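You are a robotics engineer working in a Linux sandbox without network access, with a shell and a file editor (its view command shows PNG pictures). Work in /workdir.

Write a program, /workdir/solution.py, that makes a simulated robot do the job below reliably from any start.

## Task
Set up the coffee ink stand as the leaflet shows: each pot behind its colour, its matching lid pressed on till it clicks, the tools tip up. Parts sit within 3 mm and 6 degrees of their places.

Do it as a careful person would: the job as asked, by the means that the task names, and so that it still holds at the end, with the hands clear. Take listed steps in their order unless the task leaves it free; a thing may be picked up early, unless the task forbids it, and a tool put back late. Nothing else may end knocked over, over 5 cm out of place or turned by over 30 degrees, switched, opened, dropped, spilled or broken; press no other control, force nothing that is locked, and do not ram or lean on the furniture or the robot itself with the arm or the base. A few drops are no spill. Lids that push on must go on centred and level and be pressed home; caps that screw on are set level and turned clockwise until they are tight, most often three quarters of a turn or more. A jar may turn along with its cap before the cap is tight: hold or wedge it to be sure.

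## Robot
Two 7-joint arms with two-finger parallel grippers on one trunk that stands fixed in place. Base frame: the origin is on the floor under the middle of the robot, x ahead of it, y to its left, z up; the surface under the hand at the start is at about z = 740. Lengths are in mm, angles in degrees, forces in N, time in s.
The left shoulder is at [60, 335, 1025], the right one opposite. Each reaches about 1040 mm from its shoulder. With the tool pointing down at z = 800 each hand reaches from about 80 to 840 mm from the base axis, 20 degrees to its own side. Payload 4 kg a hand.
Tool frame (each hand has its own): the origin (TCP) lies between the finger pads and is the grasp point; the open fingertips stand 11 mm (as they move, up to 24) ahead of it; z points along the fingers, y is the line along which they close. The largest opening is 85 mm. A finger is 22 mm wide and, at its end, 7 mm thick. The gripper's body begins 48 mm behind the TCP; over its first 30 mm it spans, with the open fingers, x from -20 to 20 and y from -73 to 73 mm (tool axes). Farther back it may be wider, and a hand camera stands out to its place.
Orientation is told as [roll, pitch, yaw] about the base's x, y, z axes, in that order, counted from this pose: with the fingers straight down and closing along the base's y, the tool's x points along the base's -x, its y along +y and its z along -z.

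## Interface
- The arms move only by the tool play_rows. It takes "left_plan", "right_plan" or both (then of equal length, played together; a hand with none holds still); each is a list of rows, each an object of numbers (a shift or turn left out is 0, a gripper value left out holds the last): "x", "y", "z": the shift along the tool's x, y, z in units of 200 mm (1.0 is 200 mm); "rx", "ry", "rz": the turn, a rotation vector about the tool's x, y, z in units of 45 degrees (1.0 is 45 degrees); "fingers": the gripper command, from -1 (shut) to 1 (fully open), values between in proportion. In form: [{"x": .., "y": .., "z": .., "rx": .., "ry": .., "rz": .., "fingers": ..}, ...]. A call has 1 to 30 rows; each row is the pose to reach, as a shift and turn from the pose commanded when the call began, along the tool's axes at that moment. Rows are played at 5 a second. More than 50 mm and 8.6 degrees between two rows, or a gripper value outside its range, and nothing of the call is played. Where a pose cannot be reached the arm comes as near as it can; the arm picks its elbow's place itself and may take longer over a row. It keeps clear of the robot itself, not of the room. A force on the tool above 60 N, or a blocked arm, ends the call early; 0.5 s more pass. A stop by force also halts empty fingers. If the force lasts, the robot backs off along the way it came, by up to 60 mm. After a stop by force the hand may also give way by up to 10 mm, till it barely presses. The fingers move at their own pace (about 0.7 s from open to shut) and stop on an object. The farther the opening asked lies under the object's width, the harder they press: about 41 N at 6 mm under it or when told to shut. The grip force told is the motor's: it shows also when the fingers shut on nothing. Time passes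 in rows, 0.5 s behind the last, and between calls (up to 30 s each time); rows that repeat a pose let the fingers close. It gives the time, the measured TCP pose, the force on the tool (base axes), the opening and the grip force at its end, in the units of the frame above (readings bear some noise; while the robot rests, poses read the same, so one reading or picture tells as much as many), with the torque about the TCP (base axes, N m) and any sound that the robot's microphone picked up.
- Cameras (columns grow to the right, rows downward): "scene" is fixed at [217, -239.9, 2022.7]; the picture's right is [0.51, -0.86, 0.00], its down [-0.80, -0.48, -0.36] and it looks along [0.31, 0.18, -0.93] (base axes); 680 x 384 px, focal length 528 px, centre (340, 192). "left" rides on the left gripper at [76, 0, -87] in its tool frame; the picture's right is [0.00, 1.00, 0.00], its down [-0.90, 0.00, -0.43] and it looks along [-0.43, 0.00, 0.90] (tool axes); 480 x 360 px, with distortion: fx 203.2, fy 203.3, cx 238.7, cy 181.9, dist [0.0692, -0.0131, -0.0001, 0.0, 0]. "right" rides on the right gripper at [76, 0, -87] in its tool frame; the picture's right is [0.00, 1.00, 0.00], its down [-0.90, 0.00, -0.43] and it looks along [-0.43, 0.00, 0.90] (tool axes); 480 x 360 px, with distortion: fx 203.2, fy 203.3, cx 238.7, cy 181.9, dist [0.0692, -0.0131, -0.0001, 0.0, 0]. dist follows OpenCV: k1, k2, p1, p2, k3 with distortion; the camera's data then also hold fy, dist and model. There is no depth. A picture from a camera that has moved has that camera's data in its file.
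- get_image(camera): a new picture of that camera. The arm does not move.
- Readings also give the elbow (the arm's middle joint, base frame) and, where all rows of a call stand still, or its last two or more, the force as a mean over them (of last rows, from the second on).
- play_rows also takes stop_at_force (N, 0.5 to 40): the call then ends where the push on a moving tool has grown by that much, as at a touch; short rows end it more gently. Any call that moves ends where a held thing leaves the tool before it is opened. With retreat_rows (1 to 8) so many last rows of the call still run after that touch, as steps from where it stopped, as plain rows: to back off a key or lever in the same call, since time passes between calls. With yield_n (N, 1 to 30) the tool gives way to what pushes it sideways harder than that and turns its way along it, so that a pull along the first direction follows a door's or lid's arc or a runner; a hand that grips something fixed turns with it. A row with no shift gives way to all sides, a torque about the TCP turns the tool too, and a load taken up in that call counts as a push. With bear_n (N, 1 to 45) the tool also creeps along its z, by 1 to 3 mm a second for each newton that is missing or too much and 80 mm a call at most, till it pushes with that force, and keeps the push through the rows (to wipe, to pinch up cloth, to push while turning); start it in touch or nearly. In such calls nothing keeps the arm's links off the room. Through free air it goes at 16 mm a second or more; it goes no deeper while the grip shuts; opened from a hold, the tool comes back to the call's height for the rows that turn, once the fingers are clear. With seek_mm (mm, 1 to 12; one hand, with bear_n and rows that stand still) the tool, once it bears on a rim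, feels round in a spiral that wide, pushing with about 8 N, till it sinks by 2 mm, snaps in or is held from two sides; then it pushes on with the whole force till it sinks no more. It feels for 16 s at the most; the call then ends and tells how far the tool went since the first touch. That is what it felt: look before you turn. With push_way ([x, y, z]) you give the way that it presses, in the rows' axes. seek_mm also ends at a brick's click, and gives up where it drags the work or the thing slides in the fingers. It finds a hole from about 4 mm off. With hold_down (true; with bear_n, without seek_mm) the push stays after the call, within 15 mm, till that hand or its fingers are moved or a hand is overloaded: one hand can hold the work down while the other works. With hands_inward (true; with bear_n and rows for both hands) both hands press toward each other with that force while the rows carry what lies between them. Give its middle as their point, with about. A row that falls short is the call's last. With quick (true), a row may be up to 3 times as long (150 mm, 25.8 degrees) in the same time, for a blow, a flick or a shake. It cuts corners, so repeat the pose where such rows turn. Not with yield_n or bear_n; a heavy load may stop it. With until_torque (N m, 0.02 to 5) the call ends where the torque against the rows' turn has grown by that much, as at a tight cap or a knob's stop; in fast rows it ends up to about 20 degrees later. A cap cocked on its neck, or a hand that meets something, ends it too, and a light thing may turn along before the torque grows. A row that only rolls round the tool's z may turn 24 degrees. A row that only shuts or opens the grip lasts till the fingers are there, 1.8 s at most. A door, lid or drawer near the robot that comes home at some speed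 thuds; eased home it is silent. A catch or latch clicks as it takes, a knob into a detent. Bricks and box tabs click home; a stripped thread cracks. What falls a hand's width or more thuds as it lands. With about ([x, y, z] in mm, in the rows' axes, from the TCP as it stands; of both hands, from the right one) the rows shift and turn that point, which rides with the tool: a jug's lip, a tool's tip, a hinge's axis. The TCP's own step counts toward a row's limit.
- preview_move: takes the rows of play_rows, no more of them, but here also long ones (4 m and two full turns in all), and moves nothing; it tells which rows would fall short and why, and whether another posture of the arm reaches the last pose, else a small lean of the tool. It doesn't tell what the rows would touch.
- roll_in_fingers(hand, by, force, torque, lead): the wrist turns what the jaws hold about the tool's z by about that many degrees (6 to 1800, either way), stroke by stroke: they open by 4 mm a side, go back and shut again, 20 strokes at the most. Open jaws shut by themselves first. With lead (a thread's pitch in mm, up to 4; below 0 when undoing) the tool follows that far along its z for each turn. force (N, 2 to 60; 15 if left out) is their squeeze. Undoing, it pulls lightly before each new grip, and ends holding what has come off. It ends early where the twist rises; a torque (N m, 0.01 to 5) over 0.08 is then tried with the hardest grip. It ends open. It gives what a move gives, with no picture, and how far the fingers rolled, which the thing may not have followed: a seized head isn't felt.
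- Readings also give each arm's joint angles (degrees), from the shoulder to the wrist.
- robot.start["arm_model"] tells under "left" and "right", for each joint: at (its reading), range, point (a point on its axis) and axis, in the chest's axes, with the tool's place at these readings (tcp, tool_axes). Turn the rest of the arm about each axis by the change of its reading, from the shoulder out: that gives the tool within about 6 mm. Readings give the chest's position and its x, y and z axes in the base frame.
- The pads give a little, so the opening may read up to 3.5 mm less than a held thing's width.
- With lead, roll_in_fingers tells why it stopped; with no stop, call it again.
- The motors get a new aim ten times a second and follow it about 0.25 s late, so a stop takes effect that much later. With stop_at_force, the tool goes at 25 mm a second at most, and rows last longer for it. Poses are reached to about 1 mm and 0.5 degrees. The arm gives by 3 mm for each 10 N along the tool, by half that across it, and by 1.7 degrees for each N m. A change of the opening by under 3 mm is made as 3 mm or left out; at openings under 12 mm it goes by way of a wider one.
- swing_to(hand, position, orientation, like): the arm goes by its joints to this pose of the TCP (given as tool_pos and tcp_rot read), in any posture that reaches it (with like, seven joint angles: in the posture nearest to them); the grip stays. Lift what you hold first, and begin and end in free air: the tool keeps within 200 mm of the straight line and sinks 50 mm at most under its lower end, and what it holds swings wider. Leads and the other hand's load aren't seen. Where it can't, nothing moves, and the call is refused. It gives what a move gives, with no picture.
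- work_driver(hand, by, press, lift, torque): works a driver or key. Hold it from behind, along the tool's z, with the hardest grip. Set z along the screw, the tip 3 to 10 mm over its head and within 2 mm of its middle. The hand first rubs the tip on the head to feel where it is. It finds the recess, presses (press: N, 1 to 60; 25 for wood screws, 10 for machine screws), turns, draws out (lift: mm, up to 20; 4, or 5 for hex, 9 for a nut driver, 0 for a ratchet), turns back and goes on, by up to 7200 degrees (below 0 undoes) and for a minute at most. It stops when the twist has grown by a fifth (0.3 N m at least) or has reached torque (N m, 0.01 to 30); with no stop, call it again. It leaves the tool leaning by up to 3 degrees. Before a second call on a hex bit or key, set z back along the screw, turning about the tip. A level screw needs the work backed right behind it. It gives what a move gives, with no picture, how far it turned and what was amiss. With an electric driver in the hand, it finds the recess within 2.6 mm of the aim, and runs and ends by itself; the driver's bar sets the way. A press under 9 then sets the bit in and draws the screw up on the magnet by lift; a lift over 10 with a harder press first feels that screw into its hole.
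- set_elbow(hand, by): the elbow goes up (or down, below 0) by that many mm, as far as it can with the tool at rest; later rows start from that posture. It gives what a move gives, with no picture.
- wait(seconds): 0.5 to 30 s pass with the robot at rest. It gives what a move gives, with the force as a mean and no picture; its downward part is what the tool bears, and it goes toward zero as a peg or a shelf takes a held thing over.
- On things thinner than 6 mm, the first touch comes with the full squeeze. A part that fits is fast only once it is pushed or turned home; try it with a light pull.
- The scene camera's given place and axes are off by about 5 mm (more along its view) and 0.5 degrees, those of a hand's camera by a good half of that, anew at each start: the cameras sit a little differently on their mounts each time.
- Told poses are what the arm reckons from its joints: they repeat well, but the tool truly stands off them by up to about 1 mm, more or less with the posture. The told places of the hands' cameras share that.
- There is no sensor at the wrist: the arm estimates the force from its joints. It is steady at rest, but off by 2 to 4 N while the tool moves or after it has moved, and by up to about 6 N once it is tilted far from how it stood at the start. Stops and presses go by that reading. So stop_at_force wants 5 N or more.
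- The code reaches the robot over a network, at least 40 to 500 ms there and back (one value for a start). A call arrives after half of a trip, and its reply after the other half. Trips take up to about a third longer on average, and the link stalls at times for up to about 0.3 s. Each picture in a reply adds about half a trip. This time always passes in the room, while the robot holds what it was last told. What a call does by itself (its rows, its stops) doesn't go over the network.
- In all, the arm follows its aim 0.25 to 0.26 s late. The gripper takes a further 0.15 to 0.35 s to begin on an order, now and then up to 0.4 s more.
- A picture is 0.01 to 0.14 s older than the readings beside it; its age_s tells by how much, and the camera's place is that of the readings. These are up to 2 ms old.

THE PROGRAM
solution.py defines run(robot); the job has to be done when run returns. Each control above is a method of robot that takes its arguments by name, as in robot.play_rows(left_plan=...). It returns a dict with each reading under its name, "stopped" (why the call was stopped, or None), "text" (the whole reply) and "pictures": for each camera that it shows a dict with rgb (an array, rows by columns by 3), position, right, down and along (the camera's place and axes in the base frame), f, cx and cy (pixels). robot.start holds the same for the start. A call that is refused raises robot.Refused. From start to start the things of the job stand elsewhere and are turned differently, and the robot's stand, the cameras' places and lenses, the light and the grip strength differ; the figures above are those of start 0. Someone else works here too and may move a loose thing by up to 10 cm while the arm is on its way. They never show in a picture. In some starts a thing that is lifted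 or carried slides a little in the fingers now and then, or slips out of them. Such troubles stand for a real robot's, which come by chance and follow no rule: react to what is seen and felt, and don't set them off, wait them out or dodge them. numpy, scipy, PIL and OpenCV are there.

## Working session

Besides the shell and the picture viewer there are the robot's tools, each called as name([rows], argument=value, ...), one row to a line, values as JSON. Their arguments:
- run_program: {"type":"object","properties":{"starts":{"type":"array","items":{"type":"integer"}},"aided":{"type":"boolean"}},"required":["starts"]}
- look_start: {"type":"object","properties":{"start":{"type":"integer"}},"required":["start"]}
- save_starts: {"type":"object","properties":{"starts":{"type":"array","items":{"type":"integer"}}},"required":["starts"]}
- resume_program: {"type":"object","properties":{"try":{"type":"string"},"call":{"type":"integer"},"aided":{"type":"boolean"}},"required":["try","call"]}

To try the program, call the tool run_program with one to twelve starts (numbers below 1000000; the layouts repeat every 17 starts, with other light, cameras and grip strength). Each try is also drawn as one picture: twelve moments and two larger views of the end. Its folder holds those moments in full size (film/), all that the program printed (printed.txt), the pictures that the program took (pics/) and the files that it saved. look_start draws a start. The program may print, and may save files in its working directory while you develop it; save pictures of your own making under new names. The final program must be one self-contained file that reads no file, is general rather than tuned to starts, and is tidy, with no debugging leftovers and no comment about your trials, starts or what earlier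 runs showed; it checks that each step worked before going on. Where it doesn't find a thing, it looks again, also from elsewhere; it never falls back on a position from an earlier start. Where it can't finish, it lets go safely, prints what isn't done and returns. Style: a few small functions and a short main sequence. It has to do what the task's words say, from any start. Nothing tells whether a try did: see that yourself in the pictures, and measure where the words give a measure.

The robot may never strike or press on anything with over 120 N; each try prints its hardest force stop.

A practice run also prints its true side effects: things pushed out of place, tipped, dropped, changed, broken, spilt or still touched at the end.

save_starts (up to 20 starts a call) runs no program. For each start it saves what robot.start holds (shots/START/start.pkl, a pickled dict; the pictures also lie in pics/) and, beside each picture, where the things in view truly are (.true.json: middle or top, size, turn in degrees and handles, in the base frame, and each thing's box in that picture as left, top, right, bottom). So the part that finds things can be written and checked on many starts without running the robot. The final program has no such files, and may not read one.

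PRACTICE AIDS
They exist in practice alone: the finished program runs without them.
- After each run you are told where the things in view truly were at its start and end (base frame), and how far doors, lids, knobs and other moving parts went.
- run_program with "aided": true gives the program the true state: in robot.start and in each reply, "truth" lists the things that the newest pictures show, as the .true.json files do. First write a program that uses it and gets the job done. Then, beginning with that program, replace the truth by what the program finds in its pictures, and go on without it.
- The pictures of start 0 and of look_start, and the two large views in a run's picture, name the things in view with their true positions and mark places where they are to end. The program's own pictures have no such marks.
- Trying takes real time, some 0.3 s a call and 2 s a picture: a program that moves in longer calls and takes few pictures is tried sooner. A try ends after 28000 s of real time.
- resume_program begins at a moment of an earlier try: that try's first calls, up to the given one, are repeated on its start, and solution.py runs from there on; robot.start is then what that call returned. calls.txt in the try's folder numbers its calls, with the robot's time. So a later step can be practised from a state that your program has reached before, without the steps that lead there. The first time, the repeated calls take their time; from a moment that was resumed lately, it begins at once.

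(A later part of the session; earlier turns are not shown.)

run_program(starts=[0,2,5,8,11,14], aided=true)

```text
start 0: the program crashed; ended at 422 s after 328 calls; force stops 0; side effects: none; picture: runs/011_start0/film.png
truly, at the start (base frame, mm): pale coffee ink pot middle [615.0, 170.0, 768.0], turned -90.0 degrees; light coffee ink pot middle [535.0, 90.0, 768.0], turned -90.0 degrees; strong coffee ink pot middle [535.0, 170.0, 768.0], turned -90.0 degrees; dark coffee ink pot middle [596.0, 83.0, 768.0], turned 35.0 degrees; rail post middle [695.0, 80.0, 784.0], turned -90.0 degrees; rail post middle [695.0, 20.0, 784.0], turned -90.0 degrees; tool rail middle [760.0, 50.0, 762.0], turned -90.0 degrees; inking fork middle [695.0, -290.0, 825.0], turned -90.0 degrees; wash brush middle [695.0, -220.0, 828.0], turned -90.0 degrees; dip pen middle [695.0, -160.0, 826.0], turned -90.0 degrees; pot lid middle [535.0, -370.0, 755.0], turned -90.0 degrees; pot lid middle [615.0, -370.0, 755.0], turned -90.0 degrees; pot lid middle [615.0, -290.0, 755.0], turned -90.0 degrees; pot lid middle [535.0, -290.0, 755.0], turned -90.0 degrees; ink stand base middle [565.0, -100.0, 760.0], turned -90.0 degrees; ink stand project board middle [635.0, -100.0, 764.0], turned -90.0 degrees
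truly, at the end (base frame, mm): pale coffee ink pot middle [541.0, -17.0, 776.0], turned -90.0 degrees; light coffee ink pot middle [541.0, -73.0, 776.0], turned -90.0 degrees; strong coffee ink pot middle [541.0, -127.0, 776.0], turned -90.0 degrees; dark coffee ink pot middle [541.0, -182.0, 776.0], turned 35.0 degrees; rail post middle [599.0, -8.0, 792.0], turned -90.0 degrees; rail post middle [600.0, -192.0, 792.0], turned -90.0 degrees; tool rail middle [600.0, -100.0, 818.0], turned -90.0 degrees; inking fork middle [607.0, -52.0, 833.0], turned -90.0 degrees; wash brush middle [600.0, -100.0, 836.0], turned -90.0 degrees; dip pen middle [599.0, -147.0, 834.0], turned -90.0 degrees; pot lid middle [541.0, -17.0, 795.0], turned -90.0 degrees; pot lid middle [541.0, -73.0, 794.0], turned -90.0 degrees; pot lid middle [541.0, -127.0, 794.0], turned -90.0 degrees; pot lid middle [541.0, -182.0, 794.0], turned -90.0 degrees; ink stand base middle [565.0, -100.0, 760.0], turned -90.0 degrees; yellow t-shirt middle [669.0, -633.0, 774.0], its own corners (two of the hem, then the upper outer ends) [[738.0, -633.0, 742.0], [681.0, -633.0, 741.0], [641.0, -539.0, 741.0], [728.0, -715.0, 745.0]], the middle of its top edge [578.0, -627.0, 741.0], 21% lying open
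Traceback (most recent call last):
  File "solution.py", line 128, in run
    log([(t['name'][-9:],t['centre'][0]-bx,t['centre'][1]-by,t['centre'][2],t['tilt']) for t in robot.get_image(camera='scene')['truth']].__repr__().replace('np.float64',''))
                                                                            ~^^^^^^^^
KeyError: 'tilt'

start 2: the program crashed; ended at 383 s after 340 calls; force stops 0; side effects: none; picture: runs/011_start2/film.png
truly, at the start (base frame, mm): pale coffee ink pot middle [615.0, 270.0, 768.0], turned -90.0 degrees; light coffee ink pot middle [516.0, 187.0, 768.0], turned -164.0 degrees; strong coffee ink pot middle [535.0, 270.0, 768.0], turned -90.0 degrees; dark coffee ink pot middle [615.0, 190.0, 768.0], turned -90.0 degrees; rail post middle [695.0, 180.0, 784.0], turned -90.0 degrees; rail post middle [695.0, 120.0, 784.0], turned -90.0 degrees; tool rail middle [760.0, 150.0, 762.0], turned -90.0 degrees; inking fork middle [695.0, -190.0, 825.0], turned -90.0 degrees; wash brush middle [695.0, -120.0, 828.0], turned -90.0 degrees; dip pen middle [695.0, -60.0, 826.0], turned -90.0 degrees; pot lid middle [535.0, -270.0, 755.0], turned -90.0 degrees; pot lid middle [615.0, -270.0, 755.0], turned -90.0 degrees; pot lid middle [611.0, -206.0, 755.0], turned -171.0 degrees; pot lid middle [535.0, -190.0, 755.0], turned -90.0 degrees; ink stand base middle [565.0, 0.0, 760.0], turned -90.0 degrees; ink stand project board middle [635.0, 0.0, 764.0], turned -90.0 degrees
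truly, at the end (base frame, mm): pale coffee ink pot middle [541.0, 82.0, 776.0], turned -89.0 degrees; light coffee ink pot middle [542.0, 27.0, 776.0], turned -165.0 degrees; strong coffee ink pot middle [541.0, -27.0, 776.0], turned -90.0 degrees; dark coffee ink pot middle [542.0, -82.0, 776.0], turned -90.0 degrees; rail post middle [599.0, 92.0, 792.0], turned -90.0 degrees; rail post middle [599.0, -92.0, 792.0], turned -90.0 degrees; tool rail middle [599.0, 0.0, 818.0], turned -90.0 degrees; inking fork middle [605.0, 49.0, 833.0], turned -90.0 degrees; wash brush middle [599.0, 0.0, 836.0], turned -90.0 degrees; dip pen middle [599.0, -48.0, 834.0], turned -90.0 degrees; pot lid middle [541.0, 82.0, 794.0], turned -90.0 degrees; pot lid middle [542.0, 27.0, 794.0], turned -90.0 degrees; pot lid middle [542.0, -27.0, 795.0], turned -171.0 degrees; pot lid middle [542.0, -82.0, 795.0], turned -90.0 degrees; ink stand base middle [565.0, 0.0, 760.0], turned -90.0 degrees; yellow t-shirt middle [669.0, -533.0, 774.0], its own corners (two of the hem, then the upper outer ends) [[738.0, -533.0, 742.0], [681.0, -533.0, 741.0], [640.0, -439.0, 741.0], [728.0, -615.0, 745.0]], the middle of its top edge [578.0, -528.0, 741.0], 21% lying open
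Traceback (most recent call last):
  File "solution.py", line 128, in run
    log([(t['name'][-9:],t['centre'][0]-bx,t['centre'][1]-by,t['centre'][2],t['tilt']) for t in robot.get_image(camera='scene')['truth']].__repr__().replace('np.float64',''))
                                                                            ~^^^^^^^^
KeyError: 'tilt'

start 5: the program crashed; ended at 355 s after 333 calls; force stops 0; side effects: none; picture: runs/011_start5/film.png
truly, at the start (base frame, mm): pale coffee ink pot middle [615.0, 270.0, 768.0], turned -90.0 degrees; light coffee ink pot middle [535.0, 190.0, 768.0], turned -90.0 degrees; strong coffee ink pot middle [535.0, 270.0, 768.0], turned -90.0 degrees; dark coffee ink pot middle [615.0, 170.0, 768.0], turned 107.0 degrees; rail post middle [695.0, 180.0, 784.0], turned -90.0 degrees; rail post middle [695.0, 120.0, 784.0], turned -90.0 degrees; tool rail middle [760.0, 150.0, 762.0], turned -90.0 degrees; inking fork middle [695.0, -190.0, 825.0], turned -90.0 degrees; wash brush middle [695.0, -120.0, 828.0], turned -90.0 degrees; dip pen middle [695.0, -60.0, 826.0], turned -90.0 degrees; pot lid middle [535.0, -270.0, 755.0], turned -90.0 degrees; pot lid middle [615.0, -270.0, 755.0], turned -90.0 degrees; pot lid middle [615.0, -190.0, 755.0], turned -90.0 degrees; pot lid middle [524.0, -171.0, 755.0], turned 179.0 degrees; ink stand base middle [565.0, 0.0, 760.0], turned -90.0 degrees; ink stand project board middle [635.0, 0.0, 764.0], turned -90.0 degrees
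truly, at the end (base frame, mm): pale coffee ink pot middle [541.0, 82.0, 776.0], turned -90.0 degrees; light coffee ink pot middle [542.0, 27.0, 776.0], turned -90.0 degrees; strong coffee ink pot middle [541.0, -28.0, 776.0], turned -90.0 degrees; dark coffee ink pot middle [542.0, -83.0, 776.0], turned 106.0 degrees; rail post middle [600.0, 93.0, 792.0], turned -90.0 degrees; rail post middle [599.0, -92.0, 792.0], turned -90.0 degrees; tool rail middle [599.0, 0.0, 818.0], turned -90.0 degrees; inking fork middle [600.0, 49.0, 833.0], turned -90.0 degrees; wash brush middle [599.0, 0.0, 836.0], turned -90.0 degrees; dip pen middle [599.0, -47.0, 834.0], turned -90.0 degrees; pot lid middle [541.0, 83.0, 795.0], turned -90.0 degrees; pot lid middle [542.0, 27.0, 794.0], turned -90.0 degrees; pot lid middle [541.0, -28.0, 794.0], turned -90.0 degrees; pot lid middle [542.0, -83.0, 794.0], turned 179.0 degrees; ink stand base middle [566.0, 0.0, 760.0], turned -90.0 degrees; yellow t-shirt middle [669.0, -533.0, 774.0], its own corners (two of the hem, then the upper outer ends) [[738.0, -533.0, 742.0], [681.0, -533.0, 741.0], [641.0, -439.0, 741.0], [728.0, -615.0, 745.0]], the middle of its top edge [578.0, -527.0, 741.0], 21% lying open
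Traceback (most recent call last):
  File "solution.py", line 128, in run
    log([(t['name'][-9:],t['centre'][0]-bx,t['centre'][1]-by,t['centre'][2],t['tilt']) for t in robot.get_image(camera='scene')['truth']].__repr__().replace('np.float64',''))
                                                                            ~^^^^^^^^
KeyError: 'tilt'

start 8: the program crashed; ended at 349 s after 336 calls; force stops 0; side effects: none; picture: runs/011_start8/film.png
truly, at the start (base frame, mm): pale coffee ink pot middle [615.0, 220.0, 768.0], turned -90.0 degrees; light coffee ink pot middle [535.0, 140.0, 768.0], turned -90.0 degrees; strong coffee ink pot middle [535.0, 220.0, 768.0], turned -90.0 degrees; dark coffee ink pot middle [615.0, 140.0, 768.0], turned -90.0 degrees; rail post middle [695.0, 130.0, 784.0], turned -90.0 degrees; rail post middle [695.0, 70.0, 784.0], turned -90.0 degrees; tool rail middle [760.0, 100.0, 762.0], turned -90.0 degrees; inking fork middle [695.0, -240.0, 825.0], turned -90.0 degrees; wash brush middle [695.0, -170.0, 828.0], turned -90.0 degrees; dip pen middle [695.0, -110.0, 826.0], turned -90.0 degrees; pot lid middle [535.0, -320.0, 755.0], turned -90.0 degrees; pot lid middle [599.0, -313.0, 755.0], turned -100.0 degrees; pot lid middle [615.0, -240.0, 755.0], turned -90.0 degrees; pot lid middle [552.0, -222.0, 755.0], turned -90.0 degrees; ink stand base middle [565.0, -50.0, 760.0], turned -90.0 degrees; ink stand project board middle [635.0, -50.0, 764.0], turned -90.0 degrees
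truly, at the end (base frame, mm): pale coffee ink pot middle [541.0, 33.0, 776.0], turned -90.0 degrees; light coffee ink pot middle [541.0, -22.0, 776.0], turned -90.0 degrees; strong coffee ink pot middle [541.0, -77.0, 776.0], turned -89.0 degrees; dark coffee ink pot middle [541.0, -132.0, 776.0], turned -90.0 degrees; rail post middle [600.0, 42.0, 792.0], turned -90.0 degrees; rail post middle [599.0, -142.0, 792.0], turned -90.0 degrees; tool rail middle [600.0, -50.0, 818.0], turned -90.0 degrees; inking fork middle [599.0, -1.0, 833.0], turned -90.0 degrees; wash brush middle [599.0, -50.0, 836.0], turned -90.0 degrees; dip pen middle [599.0, -97.0, 834.0], turned -90.0 degrees; pot lid middle [541.0, 33.0, 794.0], turned -90.0 degrees; pot lid middle [541.0, -22.0, 794.0], turned -100.0 degrees; pot lid middle [541.0, -77.0, 794.0], turned -84.0 degrees; pot lid middle [541.0, -132.0, 795.0], turned -86.0 degrees; ink stand base middle [565.0, -50.0, 760.0], turned -90.0 degrees; yellow t-shirt middle [669.0, -583.0, 774.0], its own corners (two of the hem, then the upper outer ends) [[738.0, -583.0, 742.0], [681.0, -583.0, 741.0], [641.0, -489.0, 741.0], [728.0, -665.0, 745.0]], the middle of its top edge [578.0, -577.0, 741.0], 21% lying open
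Traceback (most recent call last):
  File "solution.py", line 128, in run
    log([(t['name'][-9:],t['centre'][0]-bx,t['centre'][1]-by,t['centre'][2],t['tilt']) for t in robot.get_image(camera='scene')['truth']].__repr__().replace('np.float64',''))
                                                                            ~^^^^^^^^
KeyError: 'tilt'

start 11: the program crashed; ended at 444 s after 331 calls; force stops 0; side effects: none; picture: runs/011_start11/film.png
truly, at the start (base frame, mm): pale coffee ink pot middle [623.0, 140.0, 768.0], turned -56.0 degrees; light coffee ink pot middle [540.0, 21.0, 768.0], turned 122.0 degrees; strong coffee ink pot middle [535.0, 120.0, 768.0], turned -90.0 degrees; dark coffee ink pot middle [615.0, 40.0, 768.0], turned -90.0 degrees; rail post middle [695.0, 30.0, 784.0], turned -90.0 degrees; rail post middle [695.0, -30.0, 784.0], turned -90.0 degrees; tool rail middle [760.0, 0.0, 762.0], turned -90.0 degrees; inking fork middle [695.0, -340.0, 825.0], turned -90.0 degrees; wash brush middle [695.0, -270.0, 828.0], turned -90.0 degrees; dip pen middle [695.0, -210.0, 826.0], turned -90.0 degrees; pot lid middle [551.0, -439.0, 755.0], turned 17.0 degrees; pot lid middle [627.0, -426.0, 755.0], turned 121.0 degrees; pot lid middle [615.0, -340.0, 755.0], turned -90.0 degrees; pot lid middle [535.0, -340.0, 755.0], turned -90.0 degrees; ink stand base middle [565.0, -150.0, 760.0], turned -90.0 degrees; ink stand project board middle [635.0, -150.0, 764.0], turned -90.0 degrees
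truly, at the end (base frame, mm): pale coffee ink pot middle [541.0, -68.0, 776.0], turned -56.0 degrees; light coffee ink pot middle [541.0, -123.0, 776.0], turned 122.0 degrees; strong coffee ink pot middle [542.0, -178.0, 776.0], turned -90.0 degrees; dark coffee ink pot middle [541.0, -232.0, 776.0], turned -90.0 degrees; rail post middle [599.0, -58.0, 792.0], turned -90.0 degrees; rail post middle [599.0, -242.0, 792.0], turned -90.0 degrees; tool rail middle [599.0, -150.0, 818.0], turned -90.0 degrees; inking fork middle [599.0, -102.0, 833.0], turned -90.0 degrees; wash brush middle [598.0, -150.0, 836.0], turned -90.0 degrees; dip pen middle [599.0, -198.0, 834.0], turned -90.0 degrees; pot lid middle [542.0, -67.0, 795.0], turned 17.0 degrees; pot lid middle [541.0, -123.0, 795.0], turned 121.0 degrees; pot lid middle [542.0, -178.0, 794.0], turned -90.0 degrees; pot lid middle [541.0, -233.0, 795.0], turned -90.0 degrees; ink stand base middle [565.0, -150.0, 760.0], turned -90.0 degrees; yellow t-shirt middle [669.0, -683.0, 774.0], its own corners (two of the hem, then the upper outer ends) [[738.0, -683.0, 742.0], [681.0, -683.0, 741.0], [641.0, -589.0, 741.0], [728.0, -765.0, 745.0]], the middle of its top edge [578.0, -677.0, 741.0], 21% lying open
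Traceback (most recent call last):
  File "solution.py", line 128, in run
    log([(t['name'][-9:],t['centre'][0]-bx,t['centre'][1]-by,t['centre'][2],t['tilt']) for t in robot.get_image(camera='scene')['truth']].__repr__().replace('np.float64',''))
                                                                            ~^^^^^^^^
KeyError: 'tilt'

start 14: the program crashed; ended at 27 s after 24 calls; force stops 0; side effects: none; picture: runs/011_start14/film.png
truly, at the start (base frame, mm): pale coffee ink pot middle [615.0, 320.0, 768.0], turned -90.0 degrees; light coffee ink pot middle [535.0, 240.0, 768.0], turned -90.0 degrees; strong coffee ink pot middle [535.0, 320.0, 768.0], turned -90.0 degrees; dark coffee ink pot middle [615.0, 240.0, 768.0], turned -90.0 degrees; rail post middle [695.0, 230.0, 784.0], turned -90.0 degrees; rail post middle [695.0, 170.0, 784.0], turned -90.0 degrees; tool rail middle [760.0, 200.0, 762.0], turned -90.0 degrees; inking fork middle [695.0, -140.0, 825.0], turned -90.0 degrees; wash brush middle [695.0, -70.0, 828.0], turned -90.0 degrees; dip pen middle [695.0, -10.0, 826.0], turned -90.0 degrees; pot lid middle [535.0, -220.0, 755.0], turned -90.0 degrees; pot lid middle [602.0, -205.0, 755.0], turned -58.0 degrees; pot lid middle [615.0, -140.0, 755.0], turned -90.0 degrees; pot lid middle [534.0, -159.0, 755.0], turned 135.0 degrees; ink stand base middle [565.0, 50.0, 760.0], turned -90.0 degrees; ink stand project board middle [635.0, 50.0, 764.0], turned -90.0 degrees
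truly, at the end (base frame, mm): pale coffee ink pot middle [615.0, 320.0, 768.0], turned -90.0 degrees; light coffee ink pot middle [535.0, 240.0, 768.0], turned -90.0 degrees; strong coffee ink pot middle [535.0, 320.0, 768.0], turned -90.0 degrees; dark coffee ink pot middle [615.0, 240.0, 768.0], turned -90.0 degrees; rail post middle [695.0, 230.0, 784.0], turned -90.0 degrees; rail post middle [695.0, 170.0, 784.0], turned -90.0 degrees; tool rail middle [760.0, 200.0, 762.0], turned -90.0 degrees; inking fork middle [695.0, -140.0, 825.0], turned -90.0 degrees; wash brush middle [695.0, -70.0, 828.0], turned -90.0 degrees; dip pen middle [695.0, -10.0, 826.0], turned -90.0 degrees; pot lid middle [535.0, -220.0, 755.0], turned -90.0 degrees; pot lid middle [602.0, -205.0, 755.0], turned -58.0 degrees; pot lid middle [615.0, -140.0, 755.0], turned -90.0 degrees; pot lid middle [534.0, -159.0, 755.0], turned 135.0 degrees; ink stand base middle [565.0, 50.0, 760.0], turned -90.0 degrees; ink stand project board middle [635.0, 50.0, 764.0], turned -90.0 degrees
Traceback (most recent call last):
  File "solution.py", line 101, in run
    park(L); calib(R); park(R); calib(L)
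                                ~~~~~^^^
  File "solution.py", line 83, in calib
    H.go([bx+dx,by+sg*dy,z],tilted(sg*yaw,tilt),hold=1); H.snap(f'cal_{H.side}{k}')
    ~~~~^^^^^^^^^^^^^^^^^^^^^^^^^^^^^^^^^^^^^^^^^^^^^^^
  File "solution.py", line 34, in go
    s.cp,s.cR=s.p.copy(),s.R.copy(); raise RuntimeError('bad move')
                                     ^^^^^^^^^^^^^^^^^^^^^^^^^^^^^^
RuntimeError: bad move
```

```bash
cd /workdir; for d in runs/01[1-6]*; do echo == $d; cat $d/log.txt | sed "s/  */ /g; s/\.0\b//g; s/[()']//g" | grep -v "snap\]" | awk '/left to go/{printf "%s %s %s %s %s; ",$1,$5,$6,$7,$8;next}/pressed/{printf "P%s ",$2;next}/^\[e ink|^\[ ink/{next}{print}'; echo; done
```

```text
== runs/011_start0
pot_dark [ 0.3 -0.5 0.5]; pot_strong [-0.1 0.5 -0.1] 91.1; pot_light [-0. 0.3 -0.1] 116; pot_pale [-0.6 -0.8 -0. ]; lid0 [0. 0.2 1.2] 161.9; r [ 541. -182.5 812. ] {stop_at_force: 12} err [ 1. 0.1 12.8] F [ 1.5 0.4 -0.3] w 0 32.6 t 169.3 [heard: snap, stopped in row 4 right hand: the force on the tool changed by as much as ]
P12 lid1 [-0.3 0. 1.5] 191.2; r [ 541. -127.5 809.4] {stop_at_force: 20} err [-0.1 0.3 14.9] F [2. 0.5 1.3] w 0 30.9 t 200.5 [heard: snap, stopped in row 4 right hand: the force on the tool changed by as much as ]
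P20 lid2 [ 0.2 -0.4 0.4]; r [541. -72.5 812. ] {stop_at_force: 12} err [ 0.5 0.3 12.6] F [ 2.4 -0.6 -1. ] w 0 33.4 t 230.3 [heard: snap, stopped in row 4 right hand: the force on the tool changed by as much as ]
P12 lid3 [0.2 0.6 1.2] 252.6; r [541. -17.5 812. ] {stop_at_force: 12} err [ 0.3 0.3 13.4] F [-0.2 0.3 2. ] w 0 30.9 t 260.3 [heard: snap, stopped in row 4 right hand: the force on the tool changed by as much as ]
P12 post0 [0.9 0. 0.1] 285.2; post1 [ 0.8 -0.6 0.8]; rail [ 1.1 -0.2 0.6]; pen [-0.1 0.6 -2.1] 359.6; brush [ 0.6 -0.4 -2.3]; fork [-0.1 -0.1 -1.4] 413.1; 
== runs/011_start11
pot_dark [-0.1 -0.1 0.2] 67.8; pot_strong [ 0.5 -0.4 -0.2]; pot_light [ 0.3 -0.3 -0.2]; pot_pale [ 0.4 -0.6 0.3]; lid0 [0.3 0.5 1.2] 163.9; r [ 541. -232.5 812. ] {stop_at_force: 12} err [ 0.9 -0.2 14. ] F [-0.4 -0.6 1.2] w 0 25.1 t 171.7 [heard: snap, stopped in row 4 right hand: the force on the tool changed by as much as ]
P12 lid1 [ 0.5 -0.3 1.; r [ 541. -177.5 810.3] {stop_at_force: 20} err [ 0.3 -0.5 14.4] F [-0.7 0. 1.2] w 0 24.6 t 200.8 [heard: snap, stopped in row 4 right hand: the force on the tool changed by as much as ]
P20 lid2 [ 0.4 -0.2 1.5]; r [ 541. -122.5 812. ] {stop_at_force: 12} err [ 1. -0.1 14.1] F [-0.8 -0.1 2.5] w 0 24.8 t 234.3 [heard: snap, stopped in row 4 right hand: the force on the tool changed by as much as ]
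P12 lid3 [-0.2 0. 1.6] 259.4; r [541. -67.5 812. ] {stop_at_force: 12} err [ 1.2 -0.3 14. ] F [-0.2 -1.1 0.5] w 0 24.9 t 267.1 [heard: snap, stopped in row 4 right hand: the force on the tool changed by as much as ]
P12 post0 [ 0.1 0. -0.2]; post1 [ 0.4 -0.7 -0.9]; rail [ 0.5 -1.2 -0.4]; pen [ 0.3 -0.1 0.1]; brush [-0.5 -0.2 -0.8] 405.1; fork [0.5 0.1 0.1] 433.9; 
== runs/011_start14
l [555. 80. 850.] err [ 15.1 -51.6 -14.9] F [ 0.4 0. -0.4] w 85.3 0.1 t 27.2 [left hand out of reach, approached as far as the arm can: row 2 row 2: joint 7 at its end 1 is at the shoulder; short by 6 mm and 3 degrees]

== runs/011_start2
pot_dark [0.3 0.4 0.3] 56.2; pot_strong [ 0.2 -0.4 -0.; pot_light [ 0.5 -0.2 0.6]; pot_pale [-0.2 -0.6 -0. ]; lid0 [0.3 0.3 1.8] 140.5; r [541. -82.5 812. ] {stop_at_force: 12} err [-1.1 1.1 13.1] F [ 0.3 0. -0.2] w 0 33.5 t 147.1 [heard: snap, stopped in row 4 right hand: the force on the tool changed by as much as ]
P12 lid1 [0.5 0.2 0.6] 166; r [541. -27.5 812. ] {stop_at_force: 12} err [-0.6 0.6 13.1] F [0.8 0.6 0.9] w 0 32.3 t 172.9 [heard: snap, stopped in row 4 right hand: the force on the tool changed by as much as ]
P12 lid2 [ 0.1 -0.4 0.2]; r [541. 27.5 812. ] {stop_at_force: 12} err [-0.7 1.1 12.7] F [ 0.5 0.1 -0.7] w 0 34.8 t 200.8 [heard: snap, stopped in row 4 right hand: the force on the tool changed by as much as ]
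P12 lid3 [-0.1 0.5 1. ]; P34 post0 [ 0.6 -0.2 -0.8]; post1 [ 0. 0.3 -1.1]; rail [-0.2 0. 0.4] 294.8; pen [-0.1 -0.4 -0.7] 326.1; brush [-0.2 0.3 -1.4] 348.6; fork [-0.4 0.7 -1.4] 375.7; 
== runs/011_start5
pot_dark [ 0.2 -0.3 0.7]; pot_strong [ 0.2 -0.6 0.1]; pot_light [ 0.6 -0.5 0.1]; pot_pale [ 0.1 -0.5 0.1]; lid0 [-0.1 0.3 1.7] 128.3; r [541. -82.5 809. ] {stop_at_force: 20} err [ 0.7 0.7 15.1] F [ 0.9 -2.1 -0.1] w 0 32.1 t 136.4 [heard: snap, stopped in row 4 right hand: the force on the tool changed by as much as ]
P20 lid1 [0.1 0. 0.9] 151.8; P34 lid2 [ 0.8 -0.2 0.2]; r [541. 27.5 812. ] {stop_at_force: 12} err [ 0.7 0.2 12.1] F [-0.5 -0.3 -0.4] w 0 32.2 t 187.4 [heard: snap, stopped in row 4 right hand: the force on the tool changed by as much as ]
P12 lid3 [-0.3 0. 0.9] 207.6; r [541. 82.5 812. ] {stop_at_force: 12} err [ 1.4 0.1 12.9] F [-0.1 -2.4 2.9] w 0 30.1 t 213.8 [heard: snap, stopped in row 4 right hand: the force on the tool changed by as much as ]
P12 post0 [1.2 0.2 0. ]; post1 [ 0.5 0.7 -0.3]; rail [ 0.1 -0.2 -0.1]; pen [ 0. 1.4 -0.9]; brush [-0.4 0.7 -1.3] 326.1; fork [ 0.6 0.2 -1.7]; 
== runs/011_start8
pot_dark [-0.8 0.1 -0. ]; pot_strong [-0.2 -0.3 0.2] 75.2; pot_light [ 0.2 -0.4 -0.2];  SLIP pale 1.3s after grip, at [610.9 220.6 841.1] change [-0.1 0.6 -9.3 0. 0. ] now [615, 221, 809] 0
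pot_pale [ 0.1 -0.6 9.2];  SLIP pot lid 8.2s after grip, at [ 542.1 -133.3 816.7] change [-0.4 -0.2 -0.2 8. 0. ] now [542, -133, 797] 8
lid0 [ 1.1 -0.8 3.7]; r [ 541. -132.5 812. ] {stop_at_force: 12} err [ 0.2 -0.3 13. ] F [-2. 0.5 -1.2] w 0 22.8 t 139.5 [heard: snap, stopped in row 4 right hand: the force on the tool changed by as much as ]
P12  SLIP pot lid 7.9s after grip, at [542. -77.2 818.7] change [-0.1 -0.6 -0.3 4. 0. ] now [542, -77, 800] 4
lid1 [1. 0.3 5.7] 159.5; r [541. -77.5 808.8] {stop_at_force: 20} err [-0.3 -0.2 14.9] F [-1. 0.5 -1.4] w 0 25.6 t 167.6 [heard: snap, stopped in row 4 right hand: the force on the tool changed by as much as ]
P20 lid2 [0.1 0.9 1.7] 187.2; r [541. -22.5 812. ] {stop_at_force: 12} err [-0.2 -0.4 12.1] F [-1.7 -0.8 -0.4] w 0 23.5 t 193.8 [heard: snap, stopped in row 4 right hand: the force on the tool changed by as much as ]
P12 lid3 [0.4 0.3 1.6] 213.1; r [541. 32.5 812. ] {stop_at_force: 12} err [-0.7 0.1 12.2] F [ 0.3 0.7 -2.4] w 0 23.3 t 219.2 [heard: snap, stopped in row 4 right hand: the force on the tool changed by as much as ]
P12 post0 [ 0.3 -0.2 -0.4]; post1 [ 0.9 -0.2 0.7]; rail [ 0. -0.2 0.4]; pen [0.8 0. 1.2] 299.5; brush [ 1.2 -0.2 1.4];  SLIP fork 4.6s after grip, at [639.9 -1.4 959.1] change [-0.6 0.3 3.3 0. 0. ] now [642, -1, 916] 0
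fork [ 0.4 -0.1 -3.1]; 
```

```bash
cd /workdir && ls && ls dev v runs && cat dev/lib2.py && cat dev/aided1.py
```

```text
dev
pics
runs
shots
solution.py
start0
v
dev:
aided1.py
lib0.py
lib1.py
lib2.py
m1.py
m2.py
m3.py
mont.py
vis0.py

runs:
002_start1
003_start1
004_start1
005_start1
006_start3
007_start3
008_start3
009_start3
010_start3
011_start0
011_start11
011_start14
011_start2
011_start5
011_start8

v:
a.png
b.png
c.png
d.png
sc0.png
sc1.png
sc2.png
import numpy as np, cv2, pickle
from scipy.spatial.transform import Rotation as Rot
np.set_printoptions(suppress=True,precision=2,linewidth=200)
DOWN = np.diag([-1.0, 1.0, -1.0])
LOG=open('log.txt','w')
def log(*a): print(*a,file=LOG,flush=True)
def ori(roll=0, pitch=0, yaw=0):
    return Rot.from_euler('xyz', [roll, pitch, yaw], degrees=True).as_matrix() @ DOWN
def extra(r):
    return [l[:75] if 'as was asked' in l else l for l in r['text'].split('\n') if not l.startswith(('t:','left_','right_','chest','left joints','right joints'))]
class Arm:
    def __init__(s, robot, side):
        s.robot, s.side = robot, side
        s.read(robot.start); s.cp=s.p.copy(); s.cR=s.R.copy()
    def read(s, r):
        s.r = r
        s.p = np.array(r[s.side+'_tool_pos']); s.R = ori(*r[s.side+'_tcp_rot'])
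        s.F = np.array(r[s.side+'_force']); s.w = r[s.side+'_grip_width']
    def go(s, p=None, R=None, fingers=None, step=40, n=1, hold=0, **kw):
        R = s.cR if R is None else R; p = s.cp if p is None else np.array(p,float)
        p0=s.cp.copy(); d = s.cR.T @ (p - s.cp); rv = Rot.from_matrix(s.cR.T @ R).as_rotvec(degrees=True)
        n = max(n, int(np.ceil(max(np.linalg.norm(d)/step, np.linalg.norm(rv)/8))))
        out=[]
        for k in range(1, n+1+hold):
            a = min(1,k/n)
            row = dict(zip(['x','y','z','rx','ry','rz'], map(float, [*(a*d/200), *(a*rv/45)])))
            if fingers is not None: row['fingers'] = fingers/42.5-1
            out.append(row)
        r = s.robot.play_rows(**{s.side+'_plan': out}, **kw); s.read(r)
        s.cp,s.cR=p,R
        s.watch(r)
        if [e for e in extra(r) if 'as much as' not in e]: log(s.side[0], p.round(1), kw or '','err', (s.p-p).round(1), 'F', s.F, 'w', s.w,r[s.side+'_finger_force'], 't', r['t'], extra(r) or '')
        if 'out of reach' in r['text'] or (r['stopped'] and 'as was asked' not in r['stopped']):
            s.cp,s.cR=s.p.copy(),s.R.copy(); raise RuntimeError('bad move')
        if r['stopped']:
            u=p-p0; s.cp=p0+u*((s.p-p0)@u)/max(u@u,1e-9)
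        return r
    def snap(s, name):
        r = s.robot.get_image(camera=s.side); s.truth=r.get('truth')
        pic = r['pictures'][s.side]
        pickle.dump(dict(pic=pic, p=s.p, R=s.R, w=s.w, truth=r.get('truth')), open(name+'.pkl', 'wb'))
        if s.truth:
            t=min([t for t in s.truth if 'stand' not in t['name']],key=lambda t:np.linalg.norm((np.array(t['centre'])-s.p)*[1,1,.3]))
        return pic
    def fine(s,p,R=None):
        p=np.array(p,float); s.go(p,R,hold=1)
        for k in range(2):
            if np.abs(s.p-p)[:2].max()<.45: break
            s.go(s.cp+(p-s.p)*[1,1,0])
        s.cp=s.cp.copy()
    def dz(s,d,**kw): return s.go(s.cp+[0,0,d],**kw)
    def sync(s):
        if abs(s.p-s.cp).max()>1.5: s.cp=s.p.copy()
    held=None
    def watch(s,r):
        if not s.held: return
        c=[t for t in r['truth'] if s.held in t['name']]
        if not c: return
        t=min(c,key=lambda t:np.linalg.norm(np.array(t['centre'])-s.p))
        rel=np.r_[np.array(t['centre'])-s.p,t['tilt'],s.w]
        if s.rel is None: s.rel=rel; s.t0=r['t']
        if abs(rel-s.rel).max()>1.6: log('   SLIP',s.held,f"{r['t']-s.t0:.1f}s after grip, at",s.p,'change',rel-s.rel,'now',t['centre'],t['tilt']); s.rel=rel
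    def grip(s,name):
        s.held=name; s.rel=None; s.go(fingers=0)
    def free(s,w):
        s.held=None; s.go(fingers=w)
import numpy as np, cv2, pickle
from scipy.spatial.transform import Rotation as Rot
np.set_printoptions(suppress=True,precision=2,linewidth=200)
DOWN = np.diag([-1.0, 1.0, -1.0])
LOG=open('log.txt','w')
def log(*a): print(*a,file=LOG,flush=True)
def ori(roll=0, pitch=0, yaw=0):
    return Rot.from_euler('xyz', [roll, pitch, yaw], degrees=True).as_matrix() @ DOWN
def extra(r):
    return [l[:75] if 'as was asked' in l else l for l in r['text'].split('\n') if not l.startswith(('t:','left_','right_','chest','left joints','right joints'))]
class Arm:
    def __init__(s, robot, side):
        s.robot, s.side = robot, side
        s.read(robot.start); s.cp=s.p.copy(); s.cR=s.R.copy()
    def read(s, r):
        s.r = r
        s.p = np.array(r[s.side+'_tool_pos']); s.R = ori(*r[s.side+'_tcp_rot'])
        s.F = np.array(r[s.side+'_force']); s.w = r[s.side+'_grip_width']
    def go(s, p=None, R=None, fingers=None, step=40, n=1, hold=0, **kw):
        R = s.cR if R is None else R; p = s.cp if p is None else np.array(p,float)
        p0=s.cp.copy(); d = s.cR.T @ (p - s.cp); rv = Rot.from_matrix(s.cR.T @ R).as_rotvec(degrees=True)
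        n = max(n, int(np.ceil(max(np.linalg.norm(d)/step, np.linalg.norm(rv)/8))))
        out=[]
        for k in range(1, n+1+hold):
            a = min(1,k/n)
            row = dict(zip(['x','y','z','rx','ry','rz'], map(float, [*(a*d/200), *(a*rv/45)])))
            if fingers is not None: row['fingers'] = fingers/42.5-1
            out.append(row)
        r = s.robot.play_rows(**{s.side+'_plan': out}, **kw); s.read(r)
        s.cp,s.cR=p,R
        s.watch(r)
        if [e for e in extra(r) if 'as much as' not in e]: log(s.side[0], p.round(1), kw or '','err', (s.p-p).round(1), 'F', s.F, 'w', s.w,r[s.side+'_finger_force'], 't', r['t'], extra(r) or '')
        if 'out of reach' in r['text'] or (r['stopped'] and 'as was asked' not in r['stopped']):
            s.cp,s.cR=s.p.copy(),s.R.copy(); raise RuntimeError('bad move')
        if r['stopped']:
            u=p-p0; s.cp=p0+u*((s.p-p0)@u)/max(u@u,1e-9)
        return r
    def snap(s, name):
        r = s.robot.get_image(camera=s.side); s.truth=r.get('truth')
        pic = r['pictures'][s.side]
        pickle.dump(dict(pic=pic, p=s.p, R=s.R, w=s.w, truth=r.get('truth')), open(name+'.pkl', 'wb'))
        if s.truth:
            t=min([t for t in s.truth if 'stand' not in t['name']],key=lambda t:np.linalg.norm((np.array(t['centre'])-s.p)*[1,1,.3]))
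        return pic
    def fine(s,p,R=None):
        p=np.array(p,float); s.go(p,R,hold=1)
        for k in range(2):
            if np.abs(s.p-p)[:2].max()<.45: break
            s.go(s.cp+(p-s.p)*[1,1,0])
        s.cp=s.cp.copy()
    def dz(s,d,**kw): return s.go(s.cp+[0,0,d],**kw)
    def sync(s):
        if abs(s.p-s.cp).max()>1.5: s.cp=s.p.copy()
    held=None
    def watch(s,r):
        if not s.held: return
        c=[t for t in r['truth'] if s.held in t['name']]
        if not c: return
        t=min(c,key=lambda t:np.linalg.norm(np.array(t['centre'])-s.p))
        rel=np.r_[np.array(t['centre'])-s.p,t['tilt'],s.w]
        if s.rel is None: s.rel=rel; s.t0=r['t']
        if abs(rel-s.rel).max()>1.6: log('   SLIP',s.held,f"{r['t']-s.t0:.1f}s after grip, at",s.p,'change',rel-s.rel,'now',t['centre'],t['tilt']); s.rel=rel
    def grip(s,name):
        s.held=name; s.rel=None; s.go(fingers=0)
    def free(s,w):
        s.held=None; s.go(fingers=w)
def tilted(yaw,tilt): return ori(0,-tilt,yaw)
def run(robot):
    L, R = Arm(robot,'left'), Arm(robot,'right')
    T=robot.start['truth']
    get=lambda n:[np.array(t['centre']) for t in T if n in t['name']]
    def now(H,n,p):
        q=min([np.array(t['centre']) for t in H.truth if n in t['name']],key=lambda c:np.linalg.norm(c-p))
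        if np.linalg.norm(q-p)>2: log('   MOVED',n,p,q,H.r['t'])
        return q
    bx,by,_=get('stand base')[0]
    def park(H):
        sg=1 if H is L else -1
        H.go([470,by+sg*270,930],tilted(-sg*25,20),fingers=85)
    def calib(H):
        sg=1 if H is L else -1
        for k,(dx,dy,z,yaw,tilt) in enumerate([(-10,30,860,0,10),(25,40,835,0,0),(10,-40,830,0,25),(-10,30,850,45,10),(-10,80,850,90,0),(-30,40,850,-25,15),(-60,0,820,0,20)]):
            H.go([bx+dx,by+sg*dy,z],tilted(sg*yaw,tilt),hold=1); H.snap(f'cal_{H.side}{k}')
        H.dz(50)
    def job(H,G,name,tag,p,dz,O,depth,goal,lift,hover,w0,w1):
        off=-O[:,2]*depth+[0,0,dz]
        try:
            H.go(p+off+[0,0,max(60,lift)],O,fingers=85); H.snap(tag+'_a'); p=now(H,name,p)
            H.go(p+off+[0,0,45],O,fingers=w0); 
            H.fine(p+off); H.snap(tag+'_b'); p=now(H,name,p)
            H.grip(name); H.snap(tag+'_c'); H.dz(lift,step=20)
            g=np.array(goal)+off
            if tag in('fork','brush','pen'): H.go([g[0]+45,H.cp[1],H.cp[2]]); H.go([g[0]+45,g[1],H.cp[2]])
            H.go([g[0],g[1],H.cp[2]],step=30); H.fine(g+[0,0,hover]); H.snap(tag+'_d'); G.snap(tag+'_h')
            H.dz(-hover-3,step=5,stop_at_force=7); log(tag,'left to go',(H.p-g).round(1),H.r['t'],H.r[H.side+'_finger_force'])
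            H.free(w1); H.dz(30 if 'lid' in tag else 70,hold=1); H.snap(tag+'_e')
            return True
        except RuntimeError as e:
            log(tag,'FAILED'); H.held=None; H.dz(20); H.go(fingers=85); H.snap(tag+'_x'); robot.get_image(camera='scene'); H.go()
            log([(t['centre'],t['tilt'],t['yaw']) for t in H.r['truth'] if name in t['name']])
    park(L); calib(R); park(R); calib(L)
    L.go([600,by+230,900],ori()); L.snap('survey_left')
    for n,y in (('dark',-82.5),('strong',-27.5),('light',27.5),('pale',82.5)):
        job(L,R,n,'pot_'+n,get(n)[0],7,tilted(0,15),17,[bx-24,by+y,776],50,20,55,46)
    park(L)
    R.go([600,by-230,900],ori()); R.snap('survey_right')
    lids=get('pot lid')
    for k,(x0,y0,y) in enumerate(((535,-190,-82.5),(615,-190,-27.5),(615,-270,27.5),(535,-270,82.5))):
        p=min(lids,key=lambda c:np.hypot(c[0]-x0,c[1]-by-y0))
        if job(R,L,'pot lid',f'lid{k}',p,-4,ori(),23,[bx-24,by+y,794],62,14,55,46):
            R.go(fingers=0); R.go([bx-24,by+y,828])
            for f in (12,20,28,34,40):
                r=R.dz(-16,step=4,stop_at_force=f)
                if 'snap' in r['text']: break
            log('  pressed',f,R.p[2]); R.dz(40); R.go(fingers=85); R.snap(f'lid{k}_f')
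    park(R)
    for k,(p,y) in enumerate(zip(sorted(get('post'),key=lambda c:c[1]),(-92,92))):
        job(L,R,'post',f'post{k}',p,6,tilted(0,30),10,[bx+34,by+y,792],60,17,40,30)
    p=get('tool rail')[0]; O=tilted(90,-(30 if p[1]<60 else 20 if p[1]<120 else 12))
    L.go([620,p[1],900],O)
    job(L,R,'tool rail','rail',p,-5,O,23.5,[bx+34,by,818],80,17,50,42)
    L.dz(30); park(L)
    R.go([600,by-150,960],tilted(0,30))
    for n,y,z in (('pen',-48,855),('brush',0,855),('fork',48,866)):
        p=get(n)[0] if get(n) else np.array([695,by-60,826.])
        job(R,L,n,n,p,z-p[2],tilted(0,30),6,[bx+34,by+y,p[2]+8],88,71,42,35)
    R.go([520,by,900],tilted(0,30),fingers=85); R.snap('end'); park(R)
    log([(t['name'][-9:],t['centre'][0]-bx,t['centre'][1]-by,t['centre'][2],t['tilt']) for t in robot.get_image(camera='scene')['truth']].__repr__().replace('np.float64',''))
```

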